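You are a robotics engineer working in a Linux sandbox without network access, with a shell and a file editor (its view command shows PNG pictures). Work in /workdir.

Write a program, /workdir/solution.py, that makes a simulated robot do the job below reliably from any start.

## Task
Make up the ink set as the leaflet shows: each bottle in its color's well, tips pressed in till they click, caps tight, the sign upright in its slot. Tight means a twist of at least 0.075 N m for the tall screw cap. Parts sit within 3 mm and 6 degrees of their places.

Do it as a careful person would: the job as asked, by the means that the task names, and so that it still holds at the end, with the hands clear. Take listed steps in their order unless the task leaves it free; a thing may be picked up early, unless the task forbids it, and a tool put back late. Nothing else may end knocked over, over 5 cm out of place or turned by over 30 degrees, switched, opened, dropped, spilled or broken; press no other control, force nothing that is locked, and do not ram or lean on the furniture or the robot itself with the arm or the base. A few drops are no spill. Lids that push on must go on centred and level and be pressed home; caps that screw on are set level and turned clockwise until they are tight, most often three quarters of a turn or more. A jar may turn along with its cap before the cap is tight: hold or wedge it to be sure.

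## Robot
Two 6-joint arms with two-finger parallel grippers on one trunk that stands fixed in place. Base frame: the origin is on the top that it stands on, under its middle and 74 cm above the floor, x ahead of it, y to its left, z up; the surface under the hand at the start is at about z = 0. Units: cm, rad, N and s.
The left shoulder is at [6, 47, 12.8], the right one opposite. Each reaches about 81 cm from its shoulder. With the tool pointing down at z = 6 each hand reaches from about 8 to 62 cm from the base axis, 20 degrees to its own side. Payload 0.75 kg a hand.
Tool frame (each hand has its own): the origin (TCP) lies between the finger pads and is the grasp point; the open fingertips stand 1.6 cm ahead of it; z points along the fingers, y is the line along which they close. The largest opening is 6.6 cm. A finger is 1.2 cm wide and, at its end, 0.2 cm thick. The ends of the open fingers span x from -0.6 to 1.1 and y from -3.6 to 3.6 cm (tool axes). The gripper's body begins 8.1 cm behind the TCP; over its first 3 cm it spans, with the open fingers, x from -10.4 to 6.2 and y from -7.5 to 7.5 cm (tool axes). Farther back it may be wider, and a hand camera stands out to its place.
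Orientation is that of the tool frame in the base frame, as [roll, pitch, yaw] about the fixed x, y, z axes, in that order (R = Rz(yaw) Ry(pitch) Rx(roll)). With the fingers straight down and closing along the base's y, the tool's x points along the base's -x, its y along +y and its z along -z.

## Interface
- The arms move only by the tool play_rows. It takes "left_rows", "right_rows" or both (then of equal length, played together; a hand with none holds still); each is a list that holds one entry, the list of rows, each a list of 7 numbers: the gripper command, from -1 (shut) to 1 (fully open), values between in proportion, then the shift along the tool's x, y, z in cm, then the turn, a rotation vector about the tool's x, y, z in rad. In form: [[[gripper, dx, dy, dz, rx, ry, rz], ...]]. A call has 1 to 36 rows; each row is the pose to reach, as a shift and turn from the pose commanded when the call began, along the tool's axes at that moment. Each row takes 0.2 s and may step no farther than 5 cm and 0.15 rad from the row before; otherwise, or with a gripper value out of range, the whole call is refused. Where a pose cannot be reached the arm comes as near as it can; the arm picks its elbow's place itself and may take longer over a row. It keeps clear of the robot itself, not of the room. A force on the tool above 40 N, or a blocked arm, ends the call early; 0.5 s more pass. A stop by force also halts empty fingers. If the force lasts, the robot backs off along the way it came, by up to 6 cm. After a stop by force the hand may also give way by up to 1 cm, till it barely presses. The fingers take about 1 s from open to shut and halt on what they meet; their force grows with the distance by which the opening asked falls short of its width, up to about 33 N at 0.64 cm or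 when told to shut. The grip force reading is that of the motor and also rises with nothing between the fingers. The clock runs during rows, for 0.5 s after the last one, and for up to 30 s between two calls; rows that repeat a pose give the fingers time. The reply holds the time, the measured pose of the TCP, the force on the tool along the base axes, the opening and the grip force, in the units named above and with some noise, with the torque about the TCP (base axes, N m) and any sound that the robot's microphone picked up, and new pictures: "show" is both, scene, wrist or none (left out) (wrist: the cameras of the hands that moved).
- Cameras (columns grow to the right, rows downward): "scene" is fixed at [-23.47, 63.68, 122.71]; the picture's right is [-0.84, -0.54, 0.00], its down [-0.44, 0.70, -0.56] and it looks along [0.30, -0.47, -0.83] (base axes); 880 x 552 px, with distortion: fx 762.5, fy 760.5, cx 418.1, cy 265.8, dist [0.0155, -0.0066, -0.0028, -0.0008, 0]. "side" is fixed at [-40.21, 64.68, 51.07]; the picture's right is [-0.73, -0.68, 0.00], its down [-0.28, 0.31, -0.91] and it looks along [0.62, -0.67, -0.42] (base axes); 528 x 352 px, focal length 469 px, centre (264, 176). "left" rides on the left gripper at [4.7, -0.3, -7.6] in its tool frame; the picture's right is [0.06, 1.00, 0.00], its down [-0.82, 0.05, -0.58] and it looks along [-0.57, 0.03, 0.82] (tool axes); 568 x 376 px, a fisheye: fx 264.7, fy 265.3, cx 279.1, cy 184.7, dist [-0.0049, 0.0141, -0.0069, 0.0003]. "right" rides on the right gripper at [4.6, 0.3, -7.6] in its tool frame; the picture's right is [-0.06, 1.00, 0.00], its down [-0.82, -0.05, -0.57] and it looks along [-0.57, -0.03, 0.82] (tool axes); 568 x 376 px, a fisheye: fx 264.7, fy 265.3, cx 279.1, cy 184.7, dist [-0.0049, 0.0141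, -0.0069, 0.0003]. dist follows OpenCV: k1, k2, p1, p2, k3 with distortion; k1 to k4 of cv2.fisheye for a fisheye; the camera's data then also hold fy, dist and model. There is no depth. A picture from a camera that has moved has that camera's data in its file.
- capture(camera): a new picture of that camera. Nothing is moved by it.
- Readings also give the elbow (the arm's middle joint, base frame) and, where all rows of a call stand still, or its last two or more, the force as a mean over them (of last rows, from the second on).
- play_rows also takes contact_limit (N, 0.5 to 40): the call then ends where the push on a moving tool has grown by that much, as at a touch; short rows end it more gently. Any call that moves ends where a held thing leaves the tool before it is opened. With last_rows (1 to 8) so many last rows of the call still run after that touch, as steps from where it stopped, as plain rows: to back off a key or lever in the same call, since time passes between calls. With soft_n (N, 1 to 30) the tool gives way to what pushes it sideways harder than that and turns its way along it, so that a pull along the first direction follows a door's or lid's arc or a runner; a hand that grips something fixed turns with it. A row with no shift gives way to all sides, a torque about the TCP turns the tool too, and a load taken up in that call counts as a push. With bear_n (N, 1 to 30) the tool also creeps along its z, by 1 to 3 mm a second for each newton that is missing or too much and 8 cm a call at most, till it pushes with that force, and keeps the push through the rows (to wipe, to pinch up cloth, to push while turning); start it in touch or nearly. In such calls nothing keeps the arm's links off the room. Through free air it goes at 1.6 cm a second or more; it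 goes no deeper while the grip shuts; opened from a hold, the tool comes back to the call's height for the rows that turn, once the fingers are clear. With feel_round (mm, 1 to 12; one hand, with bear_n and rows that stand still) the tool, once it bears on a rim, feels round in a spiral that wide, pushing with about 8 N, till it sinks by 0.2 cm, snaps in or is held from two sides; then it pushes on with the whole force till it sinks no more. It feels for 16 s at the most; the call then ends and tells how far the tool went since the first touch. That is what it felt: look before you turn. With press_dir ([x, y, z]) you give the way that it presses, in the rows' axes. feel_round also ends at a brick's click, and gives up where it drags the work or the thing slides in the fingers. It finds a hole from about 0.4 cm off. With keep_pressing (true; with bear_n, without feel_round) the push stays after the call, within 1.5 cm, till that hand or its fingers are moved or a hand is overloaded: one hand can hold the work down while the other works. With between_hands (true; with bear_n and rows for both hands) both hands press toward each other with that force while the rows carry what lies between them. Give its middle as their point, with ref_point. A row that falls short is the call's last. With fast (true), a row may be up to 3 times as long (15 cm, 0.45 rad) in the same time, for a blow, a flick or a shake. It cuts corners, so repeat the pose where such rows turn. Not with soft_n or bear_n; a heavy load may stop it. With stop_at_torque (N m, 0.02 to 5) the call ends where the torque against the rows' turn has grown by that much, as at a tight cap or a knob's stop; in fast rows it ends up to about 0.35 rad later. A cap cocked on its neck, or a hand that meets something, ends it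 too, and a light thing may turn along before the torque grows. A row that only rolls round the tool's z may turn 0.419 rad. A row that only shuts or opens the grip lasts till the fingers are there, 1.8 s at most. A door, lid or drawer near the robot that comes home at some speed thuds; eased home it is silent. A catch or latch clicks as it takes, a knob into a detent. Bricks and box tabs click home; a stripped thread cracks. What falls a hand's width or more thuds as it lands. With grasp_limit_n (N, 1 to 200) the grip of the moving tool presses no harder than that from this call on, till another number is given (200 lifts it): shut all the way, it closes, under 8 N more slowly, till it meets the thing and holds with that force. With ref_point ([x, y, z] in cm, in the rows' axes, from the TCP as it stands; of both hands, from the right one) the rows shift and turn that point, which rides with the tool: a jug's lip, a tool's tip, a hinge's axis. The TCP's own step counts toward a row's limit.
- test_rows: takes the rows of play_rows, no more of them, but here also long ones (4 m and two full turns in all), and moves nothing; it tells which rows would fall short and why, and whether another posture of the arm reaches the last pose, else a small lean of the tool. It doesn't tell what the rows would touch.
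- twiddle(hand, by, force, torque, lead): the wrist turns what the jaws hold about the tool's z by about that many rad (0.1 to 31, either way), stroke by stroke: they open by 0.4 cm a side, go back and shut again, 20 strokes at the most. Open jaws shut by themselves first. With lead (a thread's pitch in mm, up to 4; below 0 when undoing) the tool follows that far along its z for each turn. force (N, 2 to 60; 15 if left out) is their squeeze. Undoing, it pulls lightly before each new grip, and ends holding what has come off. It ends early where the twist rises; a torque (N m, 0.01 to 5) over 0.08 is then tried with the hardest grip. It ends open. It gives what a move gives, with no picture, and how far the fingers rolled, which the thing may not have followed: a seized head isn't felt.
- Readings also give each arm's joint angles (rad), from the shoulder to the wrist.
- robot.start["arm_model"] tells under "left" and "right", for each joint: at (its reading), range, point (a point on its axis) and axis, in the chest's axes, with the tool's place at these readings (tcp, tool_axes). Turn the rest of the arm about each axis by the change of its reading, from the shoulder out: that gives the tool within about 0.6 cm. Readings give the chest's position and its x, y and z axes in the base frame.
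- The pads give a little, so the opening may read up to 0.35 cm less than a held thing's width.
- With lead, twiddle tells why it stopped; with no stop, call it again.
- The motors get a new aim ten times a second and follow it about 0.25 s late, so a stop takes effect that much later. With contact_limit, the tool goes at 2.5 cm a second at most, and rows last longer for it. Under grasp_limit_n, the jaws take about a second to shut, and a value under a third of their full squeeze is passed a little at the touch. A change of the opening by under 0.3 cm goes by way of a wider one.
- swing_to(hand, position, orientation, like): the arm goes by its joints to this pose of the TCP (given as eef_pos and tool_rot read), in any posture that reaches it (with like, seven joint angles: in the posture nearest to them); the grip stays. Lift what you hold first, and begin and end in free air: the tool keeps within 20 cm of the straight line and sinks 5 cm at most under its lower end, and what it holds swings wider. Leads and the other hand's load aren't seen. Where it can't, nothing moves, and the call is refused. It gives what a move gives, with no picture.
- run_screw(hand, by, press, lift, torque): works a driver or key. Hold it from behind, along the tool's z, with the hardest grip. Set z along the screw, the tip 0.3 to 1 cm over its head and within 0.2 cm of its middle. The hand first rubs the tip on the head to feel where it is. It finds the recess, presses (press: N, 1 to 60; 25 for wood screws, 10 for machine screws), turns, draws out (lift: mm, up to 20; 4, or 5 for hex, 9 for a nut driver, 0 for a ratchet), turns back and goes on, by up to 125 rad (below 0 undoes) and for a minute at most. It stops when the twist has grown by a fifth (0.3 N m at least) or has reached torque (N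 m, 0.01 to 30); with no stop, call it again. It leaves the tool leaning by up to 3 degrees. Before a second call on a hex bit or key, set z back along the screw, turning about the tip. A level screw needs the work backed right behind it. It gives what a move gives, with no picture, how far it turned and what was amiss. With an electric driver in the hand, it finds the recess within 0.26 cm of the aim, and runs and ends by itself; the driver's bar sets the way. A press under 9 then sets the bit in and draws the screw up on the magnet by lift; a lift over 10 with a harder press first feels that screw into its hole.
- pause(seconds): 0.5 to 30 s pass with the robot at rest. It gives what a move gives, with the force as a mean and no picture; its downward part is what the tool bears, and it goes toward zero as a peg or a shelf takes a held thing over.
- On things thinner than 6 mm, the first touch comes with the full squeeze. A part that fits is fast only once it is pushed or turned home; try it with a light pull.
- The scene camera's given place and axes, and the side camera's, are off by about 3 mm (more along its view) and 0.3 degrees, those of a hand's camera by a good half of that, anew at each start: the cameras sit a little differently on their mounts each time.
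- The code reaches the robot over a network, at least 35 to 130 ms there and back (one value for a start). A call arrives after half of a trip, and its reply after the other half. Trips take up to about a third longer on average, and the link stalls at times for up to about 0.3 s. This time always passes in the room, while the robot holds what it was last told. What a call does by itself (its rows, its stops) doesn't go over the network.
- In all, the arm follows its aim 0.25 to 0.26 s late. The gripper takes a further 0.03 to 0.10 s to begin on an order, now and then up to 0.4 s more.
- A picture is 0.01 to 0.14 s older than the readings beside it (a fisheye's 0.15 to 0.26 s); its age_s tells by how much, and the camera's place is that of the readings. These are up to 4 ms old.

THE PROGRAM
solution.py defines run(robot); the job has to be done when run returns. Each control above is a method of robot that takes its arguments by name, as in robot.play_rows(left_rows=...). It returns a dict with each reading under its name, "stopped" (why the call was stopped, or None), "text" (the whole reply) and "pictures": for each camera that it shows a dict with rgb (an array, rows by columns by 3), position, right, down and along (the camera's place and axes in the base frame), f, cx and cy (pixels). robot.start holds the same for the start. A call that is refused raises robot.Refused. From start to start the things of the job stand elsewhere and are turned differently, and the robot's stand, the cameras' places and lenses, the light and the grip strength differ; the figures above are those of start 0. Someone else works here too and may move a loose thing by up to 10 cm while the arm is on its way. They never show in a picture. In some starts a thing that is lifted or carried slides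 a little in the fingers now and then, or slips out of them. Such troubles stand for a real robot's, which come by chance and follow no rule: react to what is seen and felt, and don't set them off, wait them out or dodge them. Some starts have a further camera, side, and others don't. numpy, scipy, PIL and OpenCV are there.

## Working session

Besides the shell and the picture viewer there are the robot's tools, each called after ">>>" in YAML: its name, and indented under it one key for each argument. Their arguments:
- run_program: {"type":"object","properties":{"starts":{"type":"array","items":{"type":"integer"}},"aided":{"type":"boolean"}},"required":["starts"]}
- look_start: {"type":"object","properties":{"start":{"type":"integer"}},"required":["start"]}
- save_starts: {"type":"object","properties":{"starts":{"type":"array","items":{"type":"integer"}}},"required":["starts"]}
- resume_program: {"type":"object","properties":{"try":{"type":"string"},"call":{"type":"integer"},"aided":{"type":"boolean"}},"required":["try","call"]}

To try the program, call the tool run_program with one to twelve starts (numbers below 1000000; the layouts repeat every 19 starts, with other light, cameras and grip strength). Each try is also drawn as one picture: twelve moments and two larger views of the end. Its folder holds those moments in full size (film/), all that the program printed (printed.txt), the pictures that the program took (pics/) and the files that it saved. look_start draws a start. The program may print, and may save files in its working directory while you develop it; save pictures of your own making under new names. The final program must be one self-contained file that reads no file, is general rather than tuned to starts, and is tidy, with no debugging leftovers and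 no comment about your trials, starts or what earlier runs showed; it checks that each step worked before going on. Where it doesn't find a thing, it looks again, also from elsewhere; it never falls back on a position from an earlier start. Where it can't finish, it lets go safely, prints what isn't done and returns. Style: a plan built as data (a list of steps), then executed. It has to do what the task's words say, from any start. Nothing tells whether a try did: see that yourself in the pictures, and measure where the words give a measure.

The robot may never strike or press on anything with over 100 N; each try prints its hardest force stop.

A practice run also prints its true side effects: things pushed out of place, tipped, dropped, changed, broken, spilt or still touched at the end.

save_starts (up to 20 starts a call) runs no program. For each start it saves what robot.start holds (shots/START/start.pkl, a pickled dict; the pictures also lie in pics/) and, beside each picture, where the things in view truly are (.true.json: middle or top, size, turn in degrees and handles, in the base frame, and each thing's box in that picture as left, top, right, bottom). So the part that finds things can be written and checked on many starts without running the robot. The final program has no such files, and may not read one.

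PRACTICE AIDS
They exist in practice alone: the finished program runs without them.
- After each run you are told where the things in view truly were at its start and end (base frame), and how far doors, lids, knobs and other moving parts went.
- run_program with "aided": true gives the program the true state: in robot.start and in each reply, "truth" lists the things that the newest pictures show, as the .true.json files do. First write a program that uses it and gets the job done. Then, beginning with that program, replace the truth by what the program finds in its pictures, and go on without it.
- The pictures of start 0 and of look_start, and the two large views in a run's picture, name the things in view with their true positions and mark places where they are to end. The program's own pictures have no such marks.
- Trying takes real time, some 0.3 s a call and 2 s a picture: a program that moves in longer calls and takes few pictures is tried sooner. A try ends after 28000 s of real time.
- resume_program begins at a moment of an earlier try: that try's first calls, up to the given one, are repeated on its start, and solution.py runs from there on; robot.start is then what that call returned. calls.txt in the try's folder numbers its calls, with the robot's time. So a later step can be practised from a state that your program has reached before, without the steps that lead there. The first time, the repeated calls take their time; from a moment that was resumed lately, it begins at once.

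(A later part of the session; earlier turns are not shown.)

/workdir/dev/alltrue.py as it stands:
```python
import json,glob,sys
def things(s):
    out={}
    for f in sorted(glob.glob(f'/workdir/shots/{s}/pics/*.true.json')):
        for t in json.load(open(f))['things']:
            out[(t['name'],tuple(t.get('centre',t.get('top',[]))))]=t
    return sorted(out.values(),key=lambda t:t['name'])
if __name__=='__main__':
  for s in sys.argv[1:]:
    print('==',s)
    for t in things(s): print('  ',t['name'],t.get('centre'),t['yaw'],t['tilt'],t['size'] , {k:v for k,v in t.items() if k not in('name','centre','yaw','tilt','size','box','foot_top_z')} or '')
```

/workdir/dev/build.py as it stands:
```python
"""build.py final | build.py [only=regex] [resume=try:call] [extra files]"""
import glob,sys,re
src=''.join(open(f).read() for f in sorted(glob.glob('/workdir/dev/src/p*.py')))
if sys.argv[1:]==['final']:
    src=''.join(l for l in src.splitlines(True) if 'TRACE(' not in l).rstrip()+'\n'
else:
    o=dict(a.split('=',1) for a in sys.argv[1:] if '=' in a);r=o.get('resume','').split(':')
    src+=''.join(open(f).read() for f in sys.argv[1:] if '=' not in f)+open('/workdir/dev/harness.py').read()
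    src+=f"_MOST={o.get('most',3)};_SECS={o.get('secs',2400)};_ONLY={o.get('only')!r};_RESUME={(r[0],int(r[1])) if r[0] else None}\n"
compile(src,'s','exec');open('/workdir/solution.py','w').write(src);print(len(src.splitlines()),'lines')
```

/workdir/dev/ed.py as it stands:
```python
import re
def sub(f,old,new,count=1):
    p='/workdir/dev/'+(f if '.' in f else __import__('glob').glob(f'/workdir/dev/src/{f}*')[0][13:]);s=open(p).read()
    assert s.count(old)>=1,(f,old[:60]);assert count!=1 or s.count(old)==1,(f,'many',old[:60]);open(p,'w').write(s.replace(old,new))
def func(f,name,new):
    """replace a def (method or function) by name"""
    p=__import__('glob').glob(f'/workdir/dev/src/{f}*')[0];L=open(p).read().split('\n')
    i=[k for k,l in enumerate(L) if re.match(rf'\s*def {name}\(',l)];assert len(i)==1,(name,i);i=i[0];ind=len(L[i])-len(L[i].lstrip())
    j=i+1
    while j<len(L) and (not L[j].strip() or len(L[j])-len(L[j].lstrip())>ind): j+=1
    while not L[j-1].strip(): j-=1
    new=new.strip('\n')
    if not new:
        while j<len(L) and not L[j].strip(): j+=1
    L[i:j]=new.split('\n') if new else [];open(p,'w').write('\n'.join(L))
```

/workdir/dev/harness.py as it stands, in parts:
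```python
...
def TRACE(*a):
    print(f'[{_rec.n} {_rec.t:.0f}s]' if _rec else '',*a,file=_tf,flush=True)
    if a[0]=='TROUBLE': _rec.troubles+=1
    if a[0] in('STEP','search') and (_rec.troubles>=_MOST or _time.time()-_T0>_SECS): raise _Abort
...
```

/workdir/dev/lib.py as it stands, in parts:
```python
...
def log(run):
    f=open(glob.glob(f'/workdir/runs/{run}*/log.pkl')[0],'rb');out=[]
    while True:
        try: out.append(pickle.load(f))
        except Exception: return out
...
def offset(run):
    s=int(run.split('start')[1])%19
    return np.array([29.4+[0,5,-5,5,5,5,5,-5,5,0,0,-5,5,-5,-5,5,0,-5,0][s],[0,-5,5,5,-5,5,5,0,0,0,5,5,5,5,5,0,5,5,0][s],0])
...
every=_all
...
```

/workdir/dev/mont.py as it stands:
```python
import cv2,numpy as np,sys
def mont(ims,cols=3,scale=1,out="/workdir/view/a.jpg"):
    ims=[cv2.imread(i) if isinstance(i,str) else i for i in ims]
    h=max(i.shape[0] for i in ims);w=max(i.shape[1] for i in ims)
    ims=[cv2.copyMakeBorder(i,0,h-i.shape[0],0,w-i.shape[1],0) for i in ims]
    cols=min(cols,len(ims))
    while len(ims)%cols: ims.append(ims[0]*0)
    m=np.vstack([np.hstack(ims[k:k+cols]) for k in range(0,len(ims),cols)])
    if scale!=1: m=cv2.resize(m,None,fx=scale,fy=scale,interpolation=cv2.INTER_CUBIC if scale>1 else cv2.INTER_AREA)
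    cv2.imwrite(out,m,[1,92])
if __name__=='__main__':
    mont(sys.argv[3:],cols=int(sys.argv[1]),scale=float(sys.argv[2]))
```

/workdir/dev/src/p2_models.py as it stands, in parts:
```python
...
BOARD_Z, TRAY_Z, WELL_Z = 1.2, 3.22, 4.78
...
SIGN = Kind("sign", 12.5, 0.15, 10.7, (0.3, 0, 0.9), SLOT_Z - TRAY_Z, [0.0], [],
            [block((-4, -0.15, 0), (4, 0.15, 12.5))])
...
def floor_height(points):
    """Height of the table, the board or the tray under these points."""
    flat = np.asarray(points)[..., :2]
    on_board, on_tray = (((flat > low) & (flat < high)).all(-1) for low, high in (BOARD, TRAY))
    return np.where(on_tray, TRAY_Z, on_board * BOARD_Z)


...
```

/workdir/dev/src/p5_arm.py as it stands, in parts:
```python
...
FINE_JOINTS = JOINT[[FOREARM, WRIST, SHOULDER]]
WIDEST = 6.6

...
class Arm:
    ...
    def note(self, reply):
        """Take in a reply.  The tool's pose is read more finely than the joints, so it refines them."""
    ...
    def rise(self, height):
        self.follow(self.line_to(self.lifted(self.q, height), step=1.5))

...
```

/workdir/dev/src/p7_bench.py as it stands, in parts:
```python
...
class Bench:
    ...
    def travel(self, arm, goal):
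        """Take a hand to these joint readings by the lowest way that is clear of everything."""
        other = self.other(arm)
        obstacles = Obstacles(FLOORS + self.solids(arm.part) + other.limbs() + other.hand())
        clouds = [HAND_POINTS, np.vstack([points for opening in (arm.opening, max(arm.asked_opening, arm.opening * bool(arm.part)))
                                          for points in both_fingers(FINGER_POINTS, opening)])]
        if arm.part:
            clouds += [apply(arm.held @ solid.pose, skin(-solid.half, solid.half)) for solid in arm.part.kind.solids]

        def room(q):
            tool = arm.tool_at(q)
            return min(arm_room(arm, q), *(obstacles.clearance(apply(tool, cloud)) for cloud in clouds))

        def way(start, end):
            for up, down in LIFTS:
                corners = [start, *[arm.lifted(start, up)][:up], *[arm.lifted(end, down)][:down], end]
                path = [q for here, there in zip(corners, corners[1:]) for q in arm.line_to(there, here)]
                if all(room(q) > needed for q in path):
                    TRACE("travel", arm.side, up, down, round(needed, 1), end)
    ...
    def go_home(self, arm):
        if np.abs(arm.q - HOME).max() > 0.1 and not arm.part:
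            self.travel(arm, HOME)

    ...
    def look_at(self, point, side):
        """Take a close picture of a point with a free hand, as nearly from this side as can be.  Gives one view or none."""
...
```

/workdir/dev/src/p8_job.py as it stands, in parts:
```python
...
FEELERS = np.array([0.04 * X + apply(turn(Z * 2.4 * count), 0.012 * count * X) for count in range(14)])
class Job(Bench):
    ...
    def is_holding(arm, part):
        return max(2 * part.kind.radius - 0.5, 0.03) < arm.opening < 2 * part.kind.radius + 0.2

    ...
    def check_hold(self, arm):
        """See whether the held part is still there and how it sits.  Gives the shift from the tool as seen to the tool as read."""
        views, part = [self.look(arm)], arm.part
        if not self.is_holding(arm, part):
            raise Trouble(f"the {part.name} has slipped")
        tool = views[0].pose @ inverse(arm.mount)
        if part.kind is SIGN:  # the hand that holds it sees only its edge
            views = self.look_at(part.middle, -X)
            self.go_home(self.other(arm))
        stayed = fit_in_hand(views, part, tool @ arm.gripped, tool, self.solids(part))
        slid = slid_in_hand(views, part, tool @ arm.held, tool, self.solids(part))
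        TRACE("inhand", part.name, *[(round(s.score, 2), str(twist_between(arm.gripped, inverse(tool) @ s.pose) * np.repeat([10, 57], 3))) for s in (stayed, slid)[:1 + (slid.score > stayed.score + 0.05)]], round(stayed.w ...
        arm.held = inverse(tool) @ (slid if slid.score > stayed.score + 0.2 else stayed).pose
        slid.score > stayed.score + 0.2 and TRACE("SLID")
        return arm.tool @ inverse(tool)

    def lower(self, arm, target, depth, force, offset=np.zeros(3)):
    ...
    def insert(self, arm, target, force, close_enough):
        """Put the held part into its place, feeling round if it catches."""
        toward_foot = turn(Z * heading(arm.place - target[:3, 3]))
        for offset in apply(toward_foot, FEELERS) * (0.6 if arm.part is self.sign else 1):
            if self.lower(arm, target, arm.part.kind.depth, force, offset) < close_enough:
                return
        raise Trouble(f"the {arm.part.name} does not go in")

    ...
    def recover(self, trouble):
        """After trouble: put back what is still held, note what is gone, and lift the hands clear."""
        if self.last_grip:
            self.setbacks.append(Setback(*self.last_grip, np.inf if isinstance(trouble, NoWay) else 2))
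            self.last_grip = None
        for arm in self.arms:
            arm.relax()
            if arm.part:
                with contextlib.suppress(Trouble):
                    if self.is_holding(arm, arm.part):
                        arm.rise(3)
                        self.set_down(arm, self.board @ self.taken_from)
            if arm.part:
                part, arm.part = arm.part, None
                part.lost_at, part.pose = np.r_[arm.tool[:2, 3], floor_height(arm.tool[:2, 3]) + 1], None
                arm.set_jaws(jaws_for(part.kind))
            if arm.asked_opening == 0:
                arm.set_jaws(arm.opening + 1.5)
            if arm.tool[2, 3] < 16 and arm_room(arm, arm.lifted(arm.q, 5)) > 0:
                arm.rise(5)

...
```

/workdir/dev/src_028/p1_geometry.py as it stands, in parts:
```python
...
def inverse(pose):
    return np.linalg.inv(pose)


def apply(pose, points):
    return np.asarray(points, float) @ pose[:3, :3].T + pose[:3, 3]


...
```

```bash
cd /workdir/dev; python -c "
from lib import *
for run in ['029_start106','035_start106']:
  off=offset(run);seen=set()
  for i,(n,kw,r) in enumerate(every(f'/workdir/runs/{run}/log.pkl')):
    for t in r.get('truth') or []:
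        c=t['centre']-off
        if 'tip' in t['name'] and floor_height(c)==TRAY_Z and c[2]<8:
            k=tuple(np.round(c))
            if k not in seen: seen.add(k);print(run,i,c)
"; cat /workdir/runs/029_start106/printed.txt; W=170 ./tr 035_start106 856 896 'follow'
```

```text
035_start106 0 [-1.1  2.5  4. ]
orange bottle in its well: the orange bottle does not go in
sign in its slot: the sign leans
sign in its slot: the sign leans
real 1520 cpu 153 calls 882
[856 1469s] view left 87 0.47 [-0.01 -0. -0.03 -0.01 0.02 -0.02] [-0.02 -0. -0.03 -0.01 0.02 -0.02]
[856 1469s] tray [-0.07 0.] sum [1.15 -0.05] -0.26
[856 1469s] travel right 0 0 1.8 [0.9 0.18 1.5 -0.69 1.22 1.37]
[856 1469s] travel right 0 0 1.8 [0.9 -0.41 1.66 0. 1.8 -0.01]
[856 1469s] travel right 0 0 1.8 [0.1 -0.41 1.66 0. 1.8 -0.01]
[856 1469s] travel right 0 0 1.8 [0.1 -0.45 1.9 0. 1.6 0.]
[856 1469s] travel right 0 0 1.9 [0.9 0.16 1.67 -0.73 1.19 1.56]
[856 1469s] travel right 0 0 1.9 [0.9 -0.41 1.66 0. 1.8 -0.01]
[856 1469s] travel right 0 0 1.9 [1.67 0.23 1.79 -0.8 1.06 1.71]
[858 1481s] view right 147 0.66 [0.01 0.03 0.01 0.05 0.01 0.01] [0.01 0.04 0.01 0.06 0.01 0.01]
[858 1481s] travel right 0 0 1.9 [0.9 -0.41 1.66 -0. 1.79 -0.01]
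[858 1481s] travel right 0 0 1.9 [0.1 -0.45 1.9 0. 1.6 0.]
[859 1486s] inhand sign (np.float64(0.44), '[0.83 -0.03 0.15 0.01 0.14 0.01]') (np.float64(0.6), '[3.75 -0.04 -4.58 0.01 1.43 0.02]') 5 err[0. 1.2 -5.5] tilt 1/1 err[0.1 
[861 1489s] view left 78 0.45 [-0. 0.02 -0.01 0.05 -0.01 -0.03] [-0. 0.01 -0.02 0.06 -0.01 -0.03]
[861 1489s] tray [-0.48 0.] sum [0.68 -0.05] -0.26
[861 1489s] travel right 0 0 1.9 [0.9 0.18 1.73 -0.76 1.13 1.62]
[861 1489s] travel right 0 0 1.9 [0.9 -0.4 1.65 0. 1.8 -0.01]
[861 1489s] travel right 0 3 1.9 [1.67 0.26 1.83 -0.83 1.01 1.78]
[863 1496s] view right 122 0.62 [-0.01 0.04 0. 0.05 0.01 0.05] [-0.01 0.04 0. 0.05 0. 0.05]
[863 1496s] travel right 3 0 1.9 [0.9 -0.41 1.66 -0. 1.79 -0.01]
[863 1496s] travel right 0 0 1.9 [0.1 -0.45 1.9 0. 1.6 0.]
[864 1502s] inhand sign (np.float64(0.6), '[0.5 -0.06 -0.67 0.02 0.3 0.02]') 4 err[0.3 -0. -0.9] tilt 2/2 err[0.3 -0.1 -0.2] tilt 2/2 
[864 1502s] settle [-1.7 1.54 -13.38 1.53 0.83 -0.19] 0.6
[865 1503s] settle [0.23 -0.79 -5.93 0.74 0.13 -0.16] 1.7
[866 1504s] settle [-0.6 1.58 -3.09 0.89 0.14 -0.23] 1.2
[867 1505s] settle [0.25 0.4 -1.15 0.59 -0.1 -0.21] 0.4
[868 1506s] settle [0.37 0.08 -0.9 0.5 -0.15 -0.21] 0.5
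[869 1507s] push 0.28 N 0.2 [0.02 5.77 -0.24 0.58 0.63 -0.46] [-0.49 0.38] [-4.6, 6.3, -1.4] 0.17
[870 1508s] push 0.44 N 3.5 [-0.07 7.95 1.9 0.6 -3.3 0.6] [-0.28 0.15] [0.8, -1.8, 3.5] 0.17
[870 1508s] LOWERED sign [-0.01 0.02 0.] [-0.77 0.28 9.25 -0.21 0.39 0.26]
[873 1511s] view left 78 0.45 [-0. 0.02 -0.01 0.06 -0.01 -0.04] [-0.01 0.01 -0.02 0.07 -0.01 -0.04]
[873 1511s] tray [0.13 -0.] sum [0.81 -0.05] -0.26
[873 1511s] travel right 15 3 1.9 [1.67 0.26 1.83 -0.83 1.01 1.77]
[875 1519s] view right 123 0.63 [-0. 0.03 -0. 0.01 0. 0.01] [-0. 0.03 -0. 0.01 0. -0.]
[875 1519s] travel right 3 0 1.9 [0.9 -0.41 1.66 -0. 1.79 -0.01]
[875 1519s] travel right 0 0 1.9 [0.1 -0.45 1.9 0. 1.6 0.]
[876 1525s] inhand sign (np.float64(0.5), '[0.82 -0.05 0.13 0.01 0.25 0.02]') (np.float64(0.6), '[2.23 -0.08 2.21 0.02 1.08 0.04]') 4 err[-0.1 0.8 2.9] tilt 2/2 err[-0.1 
[876 1525s] settle [-1.4 1.58 -13.45 0.99 1.04 0.02] 0.4
[877 1526s] settle [-1.02 1.41 -11.46 0.68 0.91 0.14] 0.1
[878 1527s] settle [0.94 1.62 -5.69 0.34 0.29 0.08] 1.7
[879 1528s] settle [0.16 1.09 -3.8 0.13 0.38 0.08] 0.8
[880 1529s] settle [0.66 -0.16 -0.84 -0.39 0.15 0.14] 0.8
[881 1530s] settle [-0.04 0.14 -0.18 -0.4 0.25 0.19] 0.1
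[882 1531s] push 0.43 N 0 [0.92 8.6 0.36 -1.28 -1.53 0.33] [-0.26 0.29] [-3.4, 4.2, -1.0] 0.17
[883 1532s] push 0.63 N 0.8 [0.79 12.93 -0.1 -0.75 -3.08 1.51] [-0.2 0.01] [0.0, 1.3, 3.9] 0.17
[884 1533s] push 0.64 N 4.9 [0.74 13.36 -0.36 -0.74 -3.39 1.46] [-0.1 -0.1] [-4.4, 5.8, 6.2] 0.17
[884 1533s] LOWERED sign [-0.01 0.01 0.] [-0.21 -0.1 6.56 0.87 0.03 -0.14]
[887 1536s] view left 72 0.42 [-0. 0. -0. 0.02 -0. -0.02] [-0. -0. -0. 0.03 -0. -0.02]
[887 1536s] tray [-0.38 0.] sum [0.43 -0.05] -0.26
[887 1536s] travel right 0 0 1.9 [0.9 0.18 1.73 -0.76 1.13 1.62]
[887 1536s] travel right 0 0 1.9 [0.9 -0.41 1.66 0. 1.8 -0.01]
[887 1536s] travel right 0 3 1.9 [1.67 0.27 1.83 -0.84 1. 1.78]
[889 1544s] view right 117 0.6 [-0.02 0.04 0. 0.03 -0.02 0.06] [-0.02 0.04 -0. 0.03 -0.03 0.06]
[889 1544s] travel right 3 0 1.9 [0.9 -0.41 1.66 -0. 1.79 -0.01]
[889 1544s] travel right 0 0 1.9 [0.1 -0.45 1.9 0. 1.6 0.]
[890 1550s] inhand sign (np.float64(0.47), '[0.32 -0.04 0.04 0.01 0.19 0.01]') (np.float64(0.58), '[0.58 -0.06 4.79 0.01 1.06 0.03]') 4 err[0.2 0.4 5.1] tilt 2/2 err[0.2 
[890 1550s] settle [-1.66 0.96 -10.6 1.22 0.79 0.1] 0.8
[891 1551s] settle [-0.41 -0.46 -5.68 0.72 0.37 0.11] 1.2
[892 1552s] settle [0.59 -0.28 -0.51 0.36 -0.14 0.07] 0.7
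[893 1553s] settle [0.09 -0.17 -0.45 0.38 -0.12 0.07] 0.3
[894 1554s] push 0.19 N 1.3 [0.61 3.74 0.15 -1.17 -1.9 0.32] [0.18 -0.14] [-2.6, 1.7, 1.8] 0.17
[895 1554s] push 0.49 N 2.1 [0.74 10.39 -0.34 0.29 -1.47 -0.26] [-0.54 0.01] [-0.7, 1.2, 3.7] 0.17
[896 1555s] push 0.71 N 4.5 [1.6 14.21 0.56 -1.33 -3.18 0.32] [-0.55 0.15] [-1.4, 2.3, 5.3] 0.17
[896 1555s] LOWERED sign [-0. 0.03 0.] [-0.66 0.62 6.12 0.21 0.44 -0.14]
```

```bash
cd /workdir/dev; python -c "
from lib import *
run='035_start106'
off=offset(run)
for i,(n,kw,r) in enumerate(every(f'/workdir/runs/{run}/log.pkl')):
    if 845<=i+800<=925 and 'left_opening' in r:
        t=[t for t in r.get('truth') or [] if 'sign' in t['name']]
        if r.get('pictures'): print(i+800,[k for k in kw],r['left_eef_pos'],r['left_opening'],r['left_gripper_force'],t and (t[0]['centre']-off,t[0]['tilt'], round(r['left_eef_pos'][2]-t[0]['centre'][2],2)))
"
```

```text
846 ['left_rows', 'show'] [34.03, 17.83, 14.03] 6.58 0.2 (array([7.6, 0. , 9.5]), 0, 4.53)
848 ['left_rows', 'show'] [31.94, 5.87, 20.26] 2.98 0.0 (array([7.6, 0. , 9.5]), 0, 10.76)
850 ['left_rows', 'show'] [32.16, 5.95, 15.57] 2.98 0.1 (array([7.6, 0. , 9.5]), 0, 6.07)
856 ['left_rows', 'show'] [31.89, 5.91, 20.14] 0.17 32.7 (array([ 7.6,  0. , 14.6]), 1, 5.54)
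858 ['right_rows', 'show'] [31.88, 5.85, 20.62] 0.17 33.0 (array([ 7.6, -0.1, 15.1]), 1, 5.52)
861 ['left_rows', 'show'] [31.88, 5.99, 17.57] 0.17 32.9 (array([ 7.6, -0.1, 12. ]), 2, 5.57)
863 ['right_rows', 'show'] [31.89, 6.05, 17.67] 0.17 32.9 (array([ 7.6,  0. , 12.1]), 2, 5.57)
873 ['left_rows', 'show'] [31.82, 5.93, 17.65] 0.17 32.9 (array([ 7.6, -0.1, 11.5]), 2, 6.15)
875 ['right_rows', 'show'] [31.81, 5.9, 18.0] 0.17 33.5 (array([ 7.6, -0.1, 11.8]), 2, 6.2)
887 ['left_rows', 'show'] [31.87, 6.03, 17.36] 0.17 33.0 (array([ 7.6,  0. , 11.2]), 2, 6.16)
889 ['right_rows', 'show'] [31.88, 6.07, 17.46] 0.17 32.6 (array([ 7.6,  0. , 11.3]), 2, 6.16)
899 ['left_rows', 'show'] [31.78, 5.93, 17.81] 0.17 33.1 (array([ 7.6, -0.1, 11.6]), 2, 6.21)
901 ['right_rows', 'show'] [31.78, 5.9, 18.12] 0.17 32.8 (array([ 7.6, -0.2, 12. ]), 3, 6.12)
912 ['left_rows', 'show'] [31.85, 6.02, 17.51] 0.17 33.2 (array([ 7.6,  0. , 11.3]), 2, 6.21)
914 ['right_rows', 'show'] [31.82, 6.07, 17.61] 0.17 32.7 (array([ 7.6,  0. , 11.4]), 2, 6.21)
925 ['left_rows', 'show'] [31.84, 5.9, 17.63] 0.17 33.2 (array([ 7.6, -0.1, 11.3]), 2, 6.33)
```

```bash
cd /workdir/dev; cat > t28.py <<'E'
import glob,re,sys,numpy as np
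for d in sorted(glob.glob('/workdir/runs/'+sys.argv[1]+'*')):
    n=0;out=[]
    try: L=open(d+'/trace.txt').read().splitlines()
    except: continue
    for i,l in enumerate(L):
        if 'inhand' in l and 'sign' not in l:
            n+=1;m=re.findall(r'err\[(.*?)\] tilt (\d+)/(\d+)',l)
            if not m: continue
            e=np.array(m[0][0].split(),float);dt=abs(int(m[0][1])-int(m[0][2]))
            if np.linalg.norm(e)>2.6 or dt>3 or 'SLID' in L[i+1]: out.append(re.sub(r'\s+',' ',l.replace('np.float64','').replace("'",''))[:210]+(' SLID' if 'SLID' in L[i+1] else ''))
    if out: print(d.split('/')[-1],n,len(out));print('\n'.join('   '+x for x in out[:int(sys.argv[2])]))
E
python t28.py '02[5-9]' 5
```

```text
027_start57 35 1
   [270 474s] inhand purple bottle ((0.46), [-0.82 0.07 0.61 0.03 -0.46 -0. ]) 18 err[ 1.7 -2.3 0.4] tilt 1/2 err[ 1.6 -1.7 -0.2] tilt 2/2 
027_start60 44 6
   [264 506s] inhand yellow bottle ((0.67), [-0.24 0.03 -0.15 0.01 -0.58 -0.01]) 18 err[ 1.2 -2.3 -0.5] tilt 0/1 err[ 1.2 -2.2 -0.3] tilt 1/1 
   [362 633s] inhand tip ((0.63), [-0.26 -0.07 -0.12 -0.01 -0.34 0. ]) 15 err[ 1.8 -0.1 -2.1] tilt 0/0 err[ 1.9 0. -1.9] tilt 0/0 
   [364 636s] inhand tip ((0.55), [-0.37 -0.08 -0.04 -0.01 -0.48 0. ]) 15 err[ 2.1 -0. -2.4] tilt 1/1 err[ 2.3 0.1 -2.3] tilt 1/1 
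   [398 678s] inhand tip ((0.11), [ 0.21 -0.04 0.03 -0.01 0.02 -0. ]) 16 err[ 0.3 -1.5 0.5] tilt 1/12 err[ 0.5 -1.4 0.5] tilt 1/12 
   [400 681s] inhand tip ((0.19), [ 0.23 -0.03 0.14 0. -0.42 -0. ]) 16 err[ 1. -2.2 0.4] tilt 2/11 err[ 1.3 -2.1 0.3] tilt 1/11 
027_start67 68 6
   [236 427s] inhand purple bottle ((0.46), [-0.52 -0. 1.2 -0. -1.18 0. ]) 17 err[-0.3 -0.4 4. ] tilt 1/1 err[-0.3 -0.7 2.7] tilt 0/1 
   [238 430s] inhand purple bottle ((0.44), [-0.59 0. 1.09 0. -1.3 0. ]) ((0.52), [ 3.13 0.01 3.99 -0. 3.29 0. ]) 17 err[0.6 0.2 3.1] tilt 2/2 err[ 0.6 -0.1 2. ] tilt 1/2 
   [595 853s] inhand tip ((0.55), [-1.08 -0.17 -0.78 -0.03 0.24 0.01]) 16 err[-0.8 -0.5 -2.5] tilt 2/2 err[-0.3 0.3 -1.4] tilt 2/2 
   [853 1280s] inhand cap ((0.64), [-0.13 -0.04 0.14 -0. 0.77 -0. ]) ((0.79), [ 2.86 -0.05 0.29 -0.01 5.54 -0. ]) 13 err[ 0.4 -0. -1.3] tilt 1/1 err[ 0.4 -0.3 -1.4] tilt 2/1  SLID
   [954 1458s] inhand cap ((0.69), [-0.63 -0.03 -0.36 -0. -0.25 -0. ]) ((0.76), [ 0.89 -0.02 0.71 -0. 2.74 -0. ]) 14 err[ 1.6 0.2 -4.7] tilt 1/1 err[ 1. -0. -4.8] tilt 1/1 
028_start76 55 13
   [369 621s] inhand tip ((0.34), [-0.89 -0. -0.49 -0. 0.05 -0. ]) 15 err[-1. 2. -3.1] tilt 0/1 err[-1. 1. -3.2] tilt 0/1 
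   [371 624s] inhand tip ((0.41), [-0.91 -0.01 -0.57 -0. 0.03 -0. ]) 15 err[-0.8 1.2 -3.3] tilt 1/2 err[-0.8 0.1 -3.4] tilt 1/2 
   [651 1090s] inhand cap ((0.46), [-0.01 -0.04 -0.09 -0. 0. -0. ]) ((0.79), [ 3.02 -0.03 1.91 -0. 5.6 -0. ]) 13 err[-0.4 -0.3 1.2] tilt 0/0 err[-0.5 -0.4 1.3] tilt 0/0  SLID
   [749 1441s] inhand cap ((0.51), [-0.37 0.02 -0.13 0. 0.02 0. ]) ((0.74), [2.91 0.05 1.81 0.01 5.91 0.01]) 13 err[-0.5 -0.2 1.1] tilt 0/1 err[-0.4 -0.5 1. ] tilt 0/1  SLID
   [766 1463s] inhand cap ((0.24), [-0.76 0.01 -0.4 0. 0.05 0. ]) ((0.49), [ 6.33 0. -6.73 -0. -2.61 -0. ]) 13 err[ 0.2 17.8 0.1] tilt 90/91 err[ 0.1 17.8 1. ] tilt 90/91  SLID
028_start77 43 3
   [112 281s] inhand blue bottle ((0.59), [0.49 0.02 0.65 0.01 0.25 0. ]) ((0.72), [ 2.47 0.11 -1.88 0.03 1.66 0.02]) 16 err[-0.9 -0.9 -2. ] tilt 0/0 err[-1. -1.6 -2.2] tilt 1/0  SLID
   [532 852s] inhand cap ((0.46), [-0.38 -0.05 0.06 -0. -0.07 0. ]) ((0.66), [-1.13 -0.07 0.35 -0. -0.93 0. ]) 11 err[-1. -0.1 -0.3] tilt 0/0 err[-0.7 0.1 -0.4] tilt 0/0  SLID
   [629 1012s] inhand cap ((0.35), [-0.12 -0.02 -0.1 -0. -0. -0. ]) ((0.66), [-1.9 -0.02 0.42 0. -2.3 0. ]) 13 err[-1.4 -1.4 0.9] tilt 1/1 err[-1.3 -1.4 1. ] tilt 1/1  SLID
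028_start78 31 5
   [222 431s] inhand yellow bottle ((0.54), [-0.4 -0. 0.04 -0. 0. -0. ]) ((0.66), [1.6 0.01 1.14 0.01 2.33 0. ]) 16 err[-0.3 -0.3 0.6] tilt 1/1 err[-0.3 0.1 0.5] tilt 1/1  SLID
   [241 450s] inhand yellow bottle ((0.48), [-0.09 -0. 0.04 0. -0.05 0. ]) ((0.67), [-1.11 -0.02 -2. -0.01 -1.9 -0.01]) 16 err[-0.4 -1.2 -0.1] tilt 2/1 err[-0.4 -1.2 -0.2] tilt 2/1  SLID
   [272 480s] inhand yellow bottle ((0.56), [ 0.05 -0.01 -0.16 -0.01 -0.03 -0. ]) ((0.68), [-4.47 -0.06 -0.15 -0.02 -4.01 -0. ]) 16 err[-0.5 -0.3 1. ] tilt 2/1 err[-0.5 -0.3 1.1] tilt 2/1  SLID
   [309 530s] inhand yellow bottle ((0.58), [-0.1 -0.05 0.78 -0.02 0.05 -0. ]) 17 err[-0.5 -1.1 2.5] tilt 0/1 err[-0.4 -1.1 1.7] tilt 0/1 
   [311 532s] inhand yellow bottle ((0.62), [-0.15 -0.09 0.88 -0.03 -0.01 -0. ]) 17 err[-0.6 -0. 2.8] tilt 1/3 err[-0.5 -0. 1.9] tilt 1/3 
028_start80 46 5
   [148 296s] inhand orange bottle ((0.57), [-0.41 -0.02 0.17 0.01 0.06 -0.01]) ((0.69), [-1.79 0.07 -0.73 0.02 -2.08 -0.01]) 18 err[ 0.3 0.9 -0.3] tilt 1/1 err[ 0.3 0.4 -0.4] tilt 1/1  SLID
   [587 885s] inhand cap ((0.59), [-0.32 -0.03 -0.15 -0. 0.02 -0. ]) ((0.8), [2.72 0.01 1.61 0. 5.66 0. ]) 14 err[-0.1 -0.1 1. ] tilt 0/0 err[-0.4 -0.2 0.9] tilt 0/0  SLID
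   [601 898s] inhand cap ((0.59), [-0.97 -0. -0.16 -0. 0.04 -0. ]) ((0.71), [ 1.25 -0.03 -1.64 -0. 2.93 -0. ]) 12 err[ 0.6 -0.2 -0.2] tilt 1/3 err[-0.3 -0.5 -0.6] tilt 1/3  SLID
   [758 1146s] inhand cap ((0.43), [-0.07 -0.04 -0.05 -0. -0.01 0. ]) ((0.75), [-1.07 -0.05 -0.85 -0. -2.89 0. ]) 12 err[-1.2 -0.7 1.4] tilt 0/0 err[-1.1 -0.7 1.5] tilt 0/0  SLID
   [760 1148s] inhand cap ((0.71), [-0.05 -0.01 0.12 -0. -0.04 -0. ]) 12 err[-1.6 -1.1 2.4] tilt 2/1 err[-1.5 -1.1 2.3] tilt 2/1 
028_start81 39 3
   [363 579s] inhand tip ((0.32), [-0.07 -0.09 0.01 -0. -0.01 -0. ]) ((0.41), [-0.11 -0.02 0.47 -0. -1.09 -0. ]) 14 err[-0.7 -0.4 4.8] tilt 0/4 err[-0.8 -0.5 4.7] tilt 0/4 
   [365 581s] inhand tip ((0.36), [-0.18 -0.06 -0.06 -0. 0. -0. ]) ((0.46), [-0.88 -0.01 -0.65 0. -3.49 0. ]) 14 err[-0.6 -0.4 5.1] tilt 1/5 err[-0.7 -0.6 5. ] tilt 1/5 
   [393 617s] inhand tip ((0.48), [-0.02 0.02 0.52 0.01 -0.13 0. ]) ((0.61), [-0.82 -0.02 2.27 0. 0.18 0. ]) 15 err[ 0. -0.5 0.9] tilt 0/0 err[ 0. -0.6 0.3] tilt 0/0  SLID
028_start83 39 2
   [341 570s] inhand tip ((0.52), [-0.43 0.03 -0.26 0.01 -0.02 -0.01]) ((0.66), [-1.74 -0.06 3.22 -0.01 -3.66 0.01]) 16 err[-1.4 -0.2 -0.8] tilt 3/2 err[-1.5 -0.2 -0.3] tilt 3/2  SLID
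   [621 1030s] inhand cap ((0.42), [ 0.03 0.02 0.45 0. -0.07 -0. ]) ((0.64), [-0.77 -0.02 -0.09 0. -2.39 0. ]) 11 err[-0.2 -1.1 0.1] tilt 0/0 err[-0.3 -1.1 -0.3] tilt 0/0  SLID
028_start89 44 3
   [514 878s] inhand cap ((0.49), [ 0.14 -0.02 0.21 0. -0.02 -0. ]) ((0.7), [-1.07 -0.04 0.4 0.01 -2.78 -0. ]) 13 err[-0.8 -0.8 0.1] tilt 0/0 err[-0.8 -0.9 -0.1] tilt 0/0  SLID
   [567 974s] inhand cap ((0.52), [-0.31 -0.05 -0.24 -0. 0.01 -0. ]) ((0.76), [ 1.22 -0.04 1.63 -0. 3.23 -0. ]) 13 err[ 0.3 -0.1 0.3] tilt 0/1 err[ 0.4 -0.5 0.3] tilt 0/1  SLID
   [580 988s] inhand cap ((0.02), [ 0. 0. 0. 0. 0. -0.]) ((0.77), [-0.23 0. -2.29 0. 2.81 0. ]) 14 err[-0.3 0.3 -1.2] tilt 1/10 err[-0.3 0.3 -1.2] tilt 1/10  SLID
029_start106 49 2
   [304 560s] inhand purple bottle ((0.47), [ 0.66 -0.02 0.75 -0.01 -0.1 0. ]) ((0.54), [ 1.59 -0. 2.64 0. 1.83 -0. ]) 18 err[-0.1 0.9 4.5] tilt 0/2 err[-0.2 1.6 3.8] tilt 0/2 
   [306 562s] inhand purple bottle ((0.46), [ 0.25 -0.04 1.17 -0.02 -0.18 0. ]) ((0.53), [-1.7 0. 2.94 0. -1.05 0. ]) 18 err[-0.4 0.5 3.8] tilt 1/1 err[-0.5 0.8 2.6] tilt 1/1 
029_start107 44 1
   [672 1012s] inhand cap ((0.45), [-0.59 0.03 -0.45 0. 0.02 -0. ]) ((0.57), [ 0.97 0.06 -0.12 0.01 2.99 0. ]) 11 err[ 0.4 -1.2 -0.4] tilt 0/4 err[-0.2 -1.5 -0.1] tilt 0/4 
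029_start76 49 3
   [436 673s] inhand tip ((0.36), [-0.87 -0.03 -0.51 -0. 0.03 -0. ]) ((0.42), [-0.45 -0.02 -2.91 -0. -3.34 -0. ]) 14 err[-0.2 2.9 -5.4] tilt 1/0 err[-0.3 1.9 -5.5] tilt 1/0 
   [438 676s] inhand tip ((0.25), [-0.46 -0.03 -0.15 0. 0.02 0. ]) ((0.47), [-0.4 -0.04 -3.46 -0. -3.58 -0. ]) 14 err[ 0.5 2.7 -5.2] tilt 2/2 err[ 0.4 2.3 -5.4] tilt 2/2  SLID
   [732 1164s] inhand cap ((0.72), [ 0.82 0.01 0.21 0. -0.04 0. ]) 13 err[-0.5 -0.1 -2.8] tilt 0/0 err[-0.5 0.7 -2.5] tilt 1/0 
029_start78 55 4
   [725 1197s] inhand cap ((0.76), [ 0.3 0.01 0.14 0. -0.02 0. ]) 13 err[-0.7 -1.4 2.4] tilt 0/1 err[-0.5 -1.2 2.5] tilt 1/1 
   [727 1199s] inhand cap ((0.82), [ 0.35 -0.01 0.05 -0. -0.01 -0. ]) 13 err[-0.3 -1. 3. ] tilt 1/2 err[-0.1 -0.7 3.1] tilt 1/2 
   [794 1315s] inhand cap ((0.75), [ 0.12 0.03 0.15 0. -0.01 0. ]) 13 err[ 0.2 -0.6 3. ] tilt 1/0 err[ 0.4 -0.5 2.9] tilt 1/0 
   [796 1317s] inhand cap ((0.78), [ 0.08 0.05 0.19 0.01 -0.01 0. ]) 13 err[-0.5 -1.2 2.3] tilt 1/2 err[-0.3 -1.2 2.2] tilt 1/2 
029_start94 52 2
   [633 1070s] inhand cap ((0.35), [-0.31 0. -0.11 0. -0.01 -0. ]) ((0.82), [ 1.19 -0.02 -4.31 -0. -2.97 0. ]) 13 err[-0.9 -1.9 -4. ] tilt 90/86 err[-1.1 -2.1 -3.9] tilt 90/86  SLID
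   [635 1073s] inhand cap ((0.17), [-0.63 -0.01 -0.19 -0. 0. -0. ]) ((0.62), [ 0.97 0. -4.2 0. -2.8 0. ]) 13 err[-0.7 -0.5 -5.2] tilt 95/91 err[-1.2 -0.9 -4.9] tilt 95/91  SLID
```

```bash
cd /workdir/dev; cat > e23.py <<'E'
from ed import *
sub('p7','''        if arm.part:
            arm.part.pose = arm.tool @ arm.held
        other = self.other(arm)
''','''        if arm.part:
            arm.part.pose = arm.tool @ arm.held
        other = self.other(arm)
        other.note(arm.reply)
''')
sub('p8','''        tool = views[0].pose @ inverse(arm.mount)
        if part.kind is SIGN:  # the hand that holds it sees only its edge
            views = self.look_at(part.middle, -X)
            self.go_home(self.other(arm))
''','''        correction = arm.tool @ arm.mount @ inverse(views[0].pose)
        if part is self.sign:  # the hand that holds it sees only its edge
            views = self.look_at(part.middle, -X)
            self.go_home(self.other(arm))
        tool = inverse(correction) @ arm.tool
''')
sub('p8','''        arm.held = inverse(tool) @ (slid if slid.score > stayed.score + 0.2 else stayed).pose
        slid.score > stayed.score + 0.2 and TRACE("SLID")
        return arm.tool @ inverse(tool)
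''','''        has_slid = slid.score > stayed.score + (0.05 if part is self.sign else 0.2)
        arm.held = inverse(tool) @ (slid if has_slid else stayed).pose
        has_slid and TRACE("SLID")
        return correction
''')
sub('p8','''apply(toward_foot, FEELERS) * (0.6 if arm.part is self.sign else 1):''','''apply(toward_foot, FEELERS):''')
sub('p8','''                    if self.is_holding(arm, arm.part):
                        arm.rise(3)''','''                    if arm.opening > EMPTY:
                        arm.rise(3)''')
sub('p8','0.5, 0.03) <','0.5, EMPTY) <')
sub('p5','WIDEST = 6.6','WIDEST, EMPTY = 6.6, 0.03  # readings of the opening')
E
python e23.py; python build.py most=8 secs=3000; cat src/p6_planning.py; python -c "
print([(s,s%19) for s in range(108,135)])"
```

```text
1906 lines
# ---------------------------------------------------------------------------------------------
# Choosing grips
# ---------------------------------------------------------------------------------------------

TILT_STEP = np.radians(7.5)
TILTS = [TILT_STEP * count for count in sorted(range(-19, 20), key=abs)]

# A hold is a part's pose, spun so that the grip applies to it.  A move takes a part from one hold to another.
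Hold = namedtuple("Hold", "cost pose")
Move = namedtuple("Move", "cost arm grip source target")
# The joint readings of a grip that has led to trouble, and what that adds to its cost.
Setback = namedtuple("Setback", "arm q penalty")


def grip_pose(kind, tilt):
    """The tool in a part's frame, with the fingers at this angle to its axis."""
    return shift(z=kind.grip + 0.25 * abs(np.sin(2 * tilt))) @ pointing_down(0, tilt) @ inverse(shift(*kind.pad))


def jaws_for(kind):
    return 3.0 if kind is SIGN else 2 * kind.radius + 1.5


def arm_room(arm, q):
    """How far the arm stays from the walls and the mast, and its hand from its own forearm and foot."""
    elbow, wrist, tool = arm.links(q)
    forearm = np.linspace(elbow[:3, 3], wrist[:3, 3], 8)
    bends = apply(arm.base, [apply(elbow, -X * UPPER_ARM[0]), *forearm])
    bracket, core = apply(tool, box_corners(*HAND_BLOCKS[2])), apply(tool, HAND_CORE)
    return min(Obstacles(WALLS).clearance(bends, 9) - 3.5,
               Obstacles(MAST).clearance(forearm, 9) - 4,
               Obstacles([rod(forearm[0], forearm[-1], 3)]).clearance(bracket, 9),
               Obstacles([post(0, 0, 6, shift(*arm.shoulder[:2]))]).clearance(core, 20) - 12.2)


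class NoGrip(Trouble):
    """A part cannot be gripped where it is."""


class GripPlanner:
    def __init__(self, arms, kind, solids, setbacks):
        self.arms, self.kind, self.setbacks = arms, kind, setbacks
        self.things, self.floors = Obstacles(solids), Obstacles(FLOORS)
        self.known = {}

    def strain(self, arm, tool):
        """How awkward this pose of the open hand is; infinite if it is out of reach or has no room."""
        q = arm.joints_for(tool, 0.06) if tool[2, 2] < -0.45 else None
        if q is None or q[ELBOW] < 0.45:
            return np.inf
        body = apply(tool, HAND_POINTS)
        fingers = apply(tool, np.vstack(both_fingers(FINGER_POINTS, jaws_for(self.kind))))
        if self.floors.clearance(fingers) < 0.03 or self.floors.clearance(body) < 0.5:
            return np.inf
        room = min(self.things.clearance(fingers, 1.5), self.things.clearance(body, 2.0) - 0.5, arm_room(arm, q) - 1.8)
        if room < 0.2 or arm_room(arm, arm.lifted(q, 6)) < 0:
            return np.inf
        penalty = sum(old.penalty for old in self.setbacks if old.arm is arm and np.linalg.norm(q - old.q) < 0.3)
        return (penalty + 0.4 / room + 0.6 / (q[ELBOW] - 0.2) + max(0, q[ELBOW] - 2.4) + max(0, q[WAIST] - 1.9)
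                + 2 * max(0, 0.7 - q[WRIST]) + 0.1 * abs(q[FOREARM]) + 0.02 * q[ROLL] ** 2)

    def hold(self, arm, pose, tilt):
        key = arm.side, pose.tobytes(), tilt
            spun = [pose @ turn(Z * spin) for spin in self.kind.spins]
            self.known[key] = cheapest(Hold(self.strain(arm, one @ grip_pose(self.kind, tilt)), one)
                                       for one in spun if abs(one[2, 1]) < 0.25)

    def can_grip(self, pose):
        return any(self.hold(arm, pose, tilt) for tilt in TILTS for arm in self.arms)

    def move(self, source, target, steepest):
        best = None
        for tilt, arm in itertools.product(TILTS, self.arms):
            cost = 1.2 * abs(tilt) + tilt ** 2 if target[2, 2] > 0.9 else 0.1 * abs(np.cos(tilt))
            if abs(tilt) <= steepest and not (best and best.cost < cost + 0.5):
                first = self.hold(arm, source, tilt)
                second = first and self.hold(arm, target, tilt)
                if second:
                    cost += first.cost + second.cost
                    best = cheapest([best, Move(cost, arm, grip_pose(self.kind, tilt), first.pose, second.pose)])
        return best

    def first_move(self, source, goal, spots):
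        """The first move on the shortest way to a goal, which may set the part down on free spots meanwhile."""
        upright = [standing(*spot) for spot in spots]
        fallen = [lying(self.kind, *spot, yaw) for spot in spots for yaw in ANY_TURN[::2]]
        for stops in itertools.chain([()], zip(upright + fallen), itertools.product(fallen, upright)):
            moves = []
            for start, end in zip((source, *stops), (*stops, goal)):
                moves.append(all(moves) and self.move(start, end, 0.7 if end is goal else np.pi))
            if all(moves):
                return moves[0], not stops
        raise NoGrip(f"there is no room to grip the {self.kind.name}")


def cheapest(choices):
    return min((choice for choice in choices if choice and choice.cost < np.inf), key=lambda choice: choice.cost, default=None)


[(108, 13), (109, 14), (110, 15), (111, 16), (112, 17), (113, 18), (114, 0), (115, 1), (116, 2), (117, 3), (118, 4), (119, 5), (120, 6), (121, 7), (122, 8), (123, 9), (124, 10), (125, 11), (126, 12), (127, 13), (128, 14), (129, 15), (130, 16), (131, 17), (132, 18), (133, 0), (134, 1)]
```

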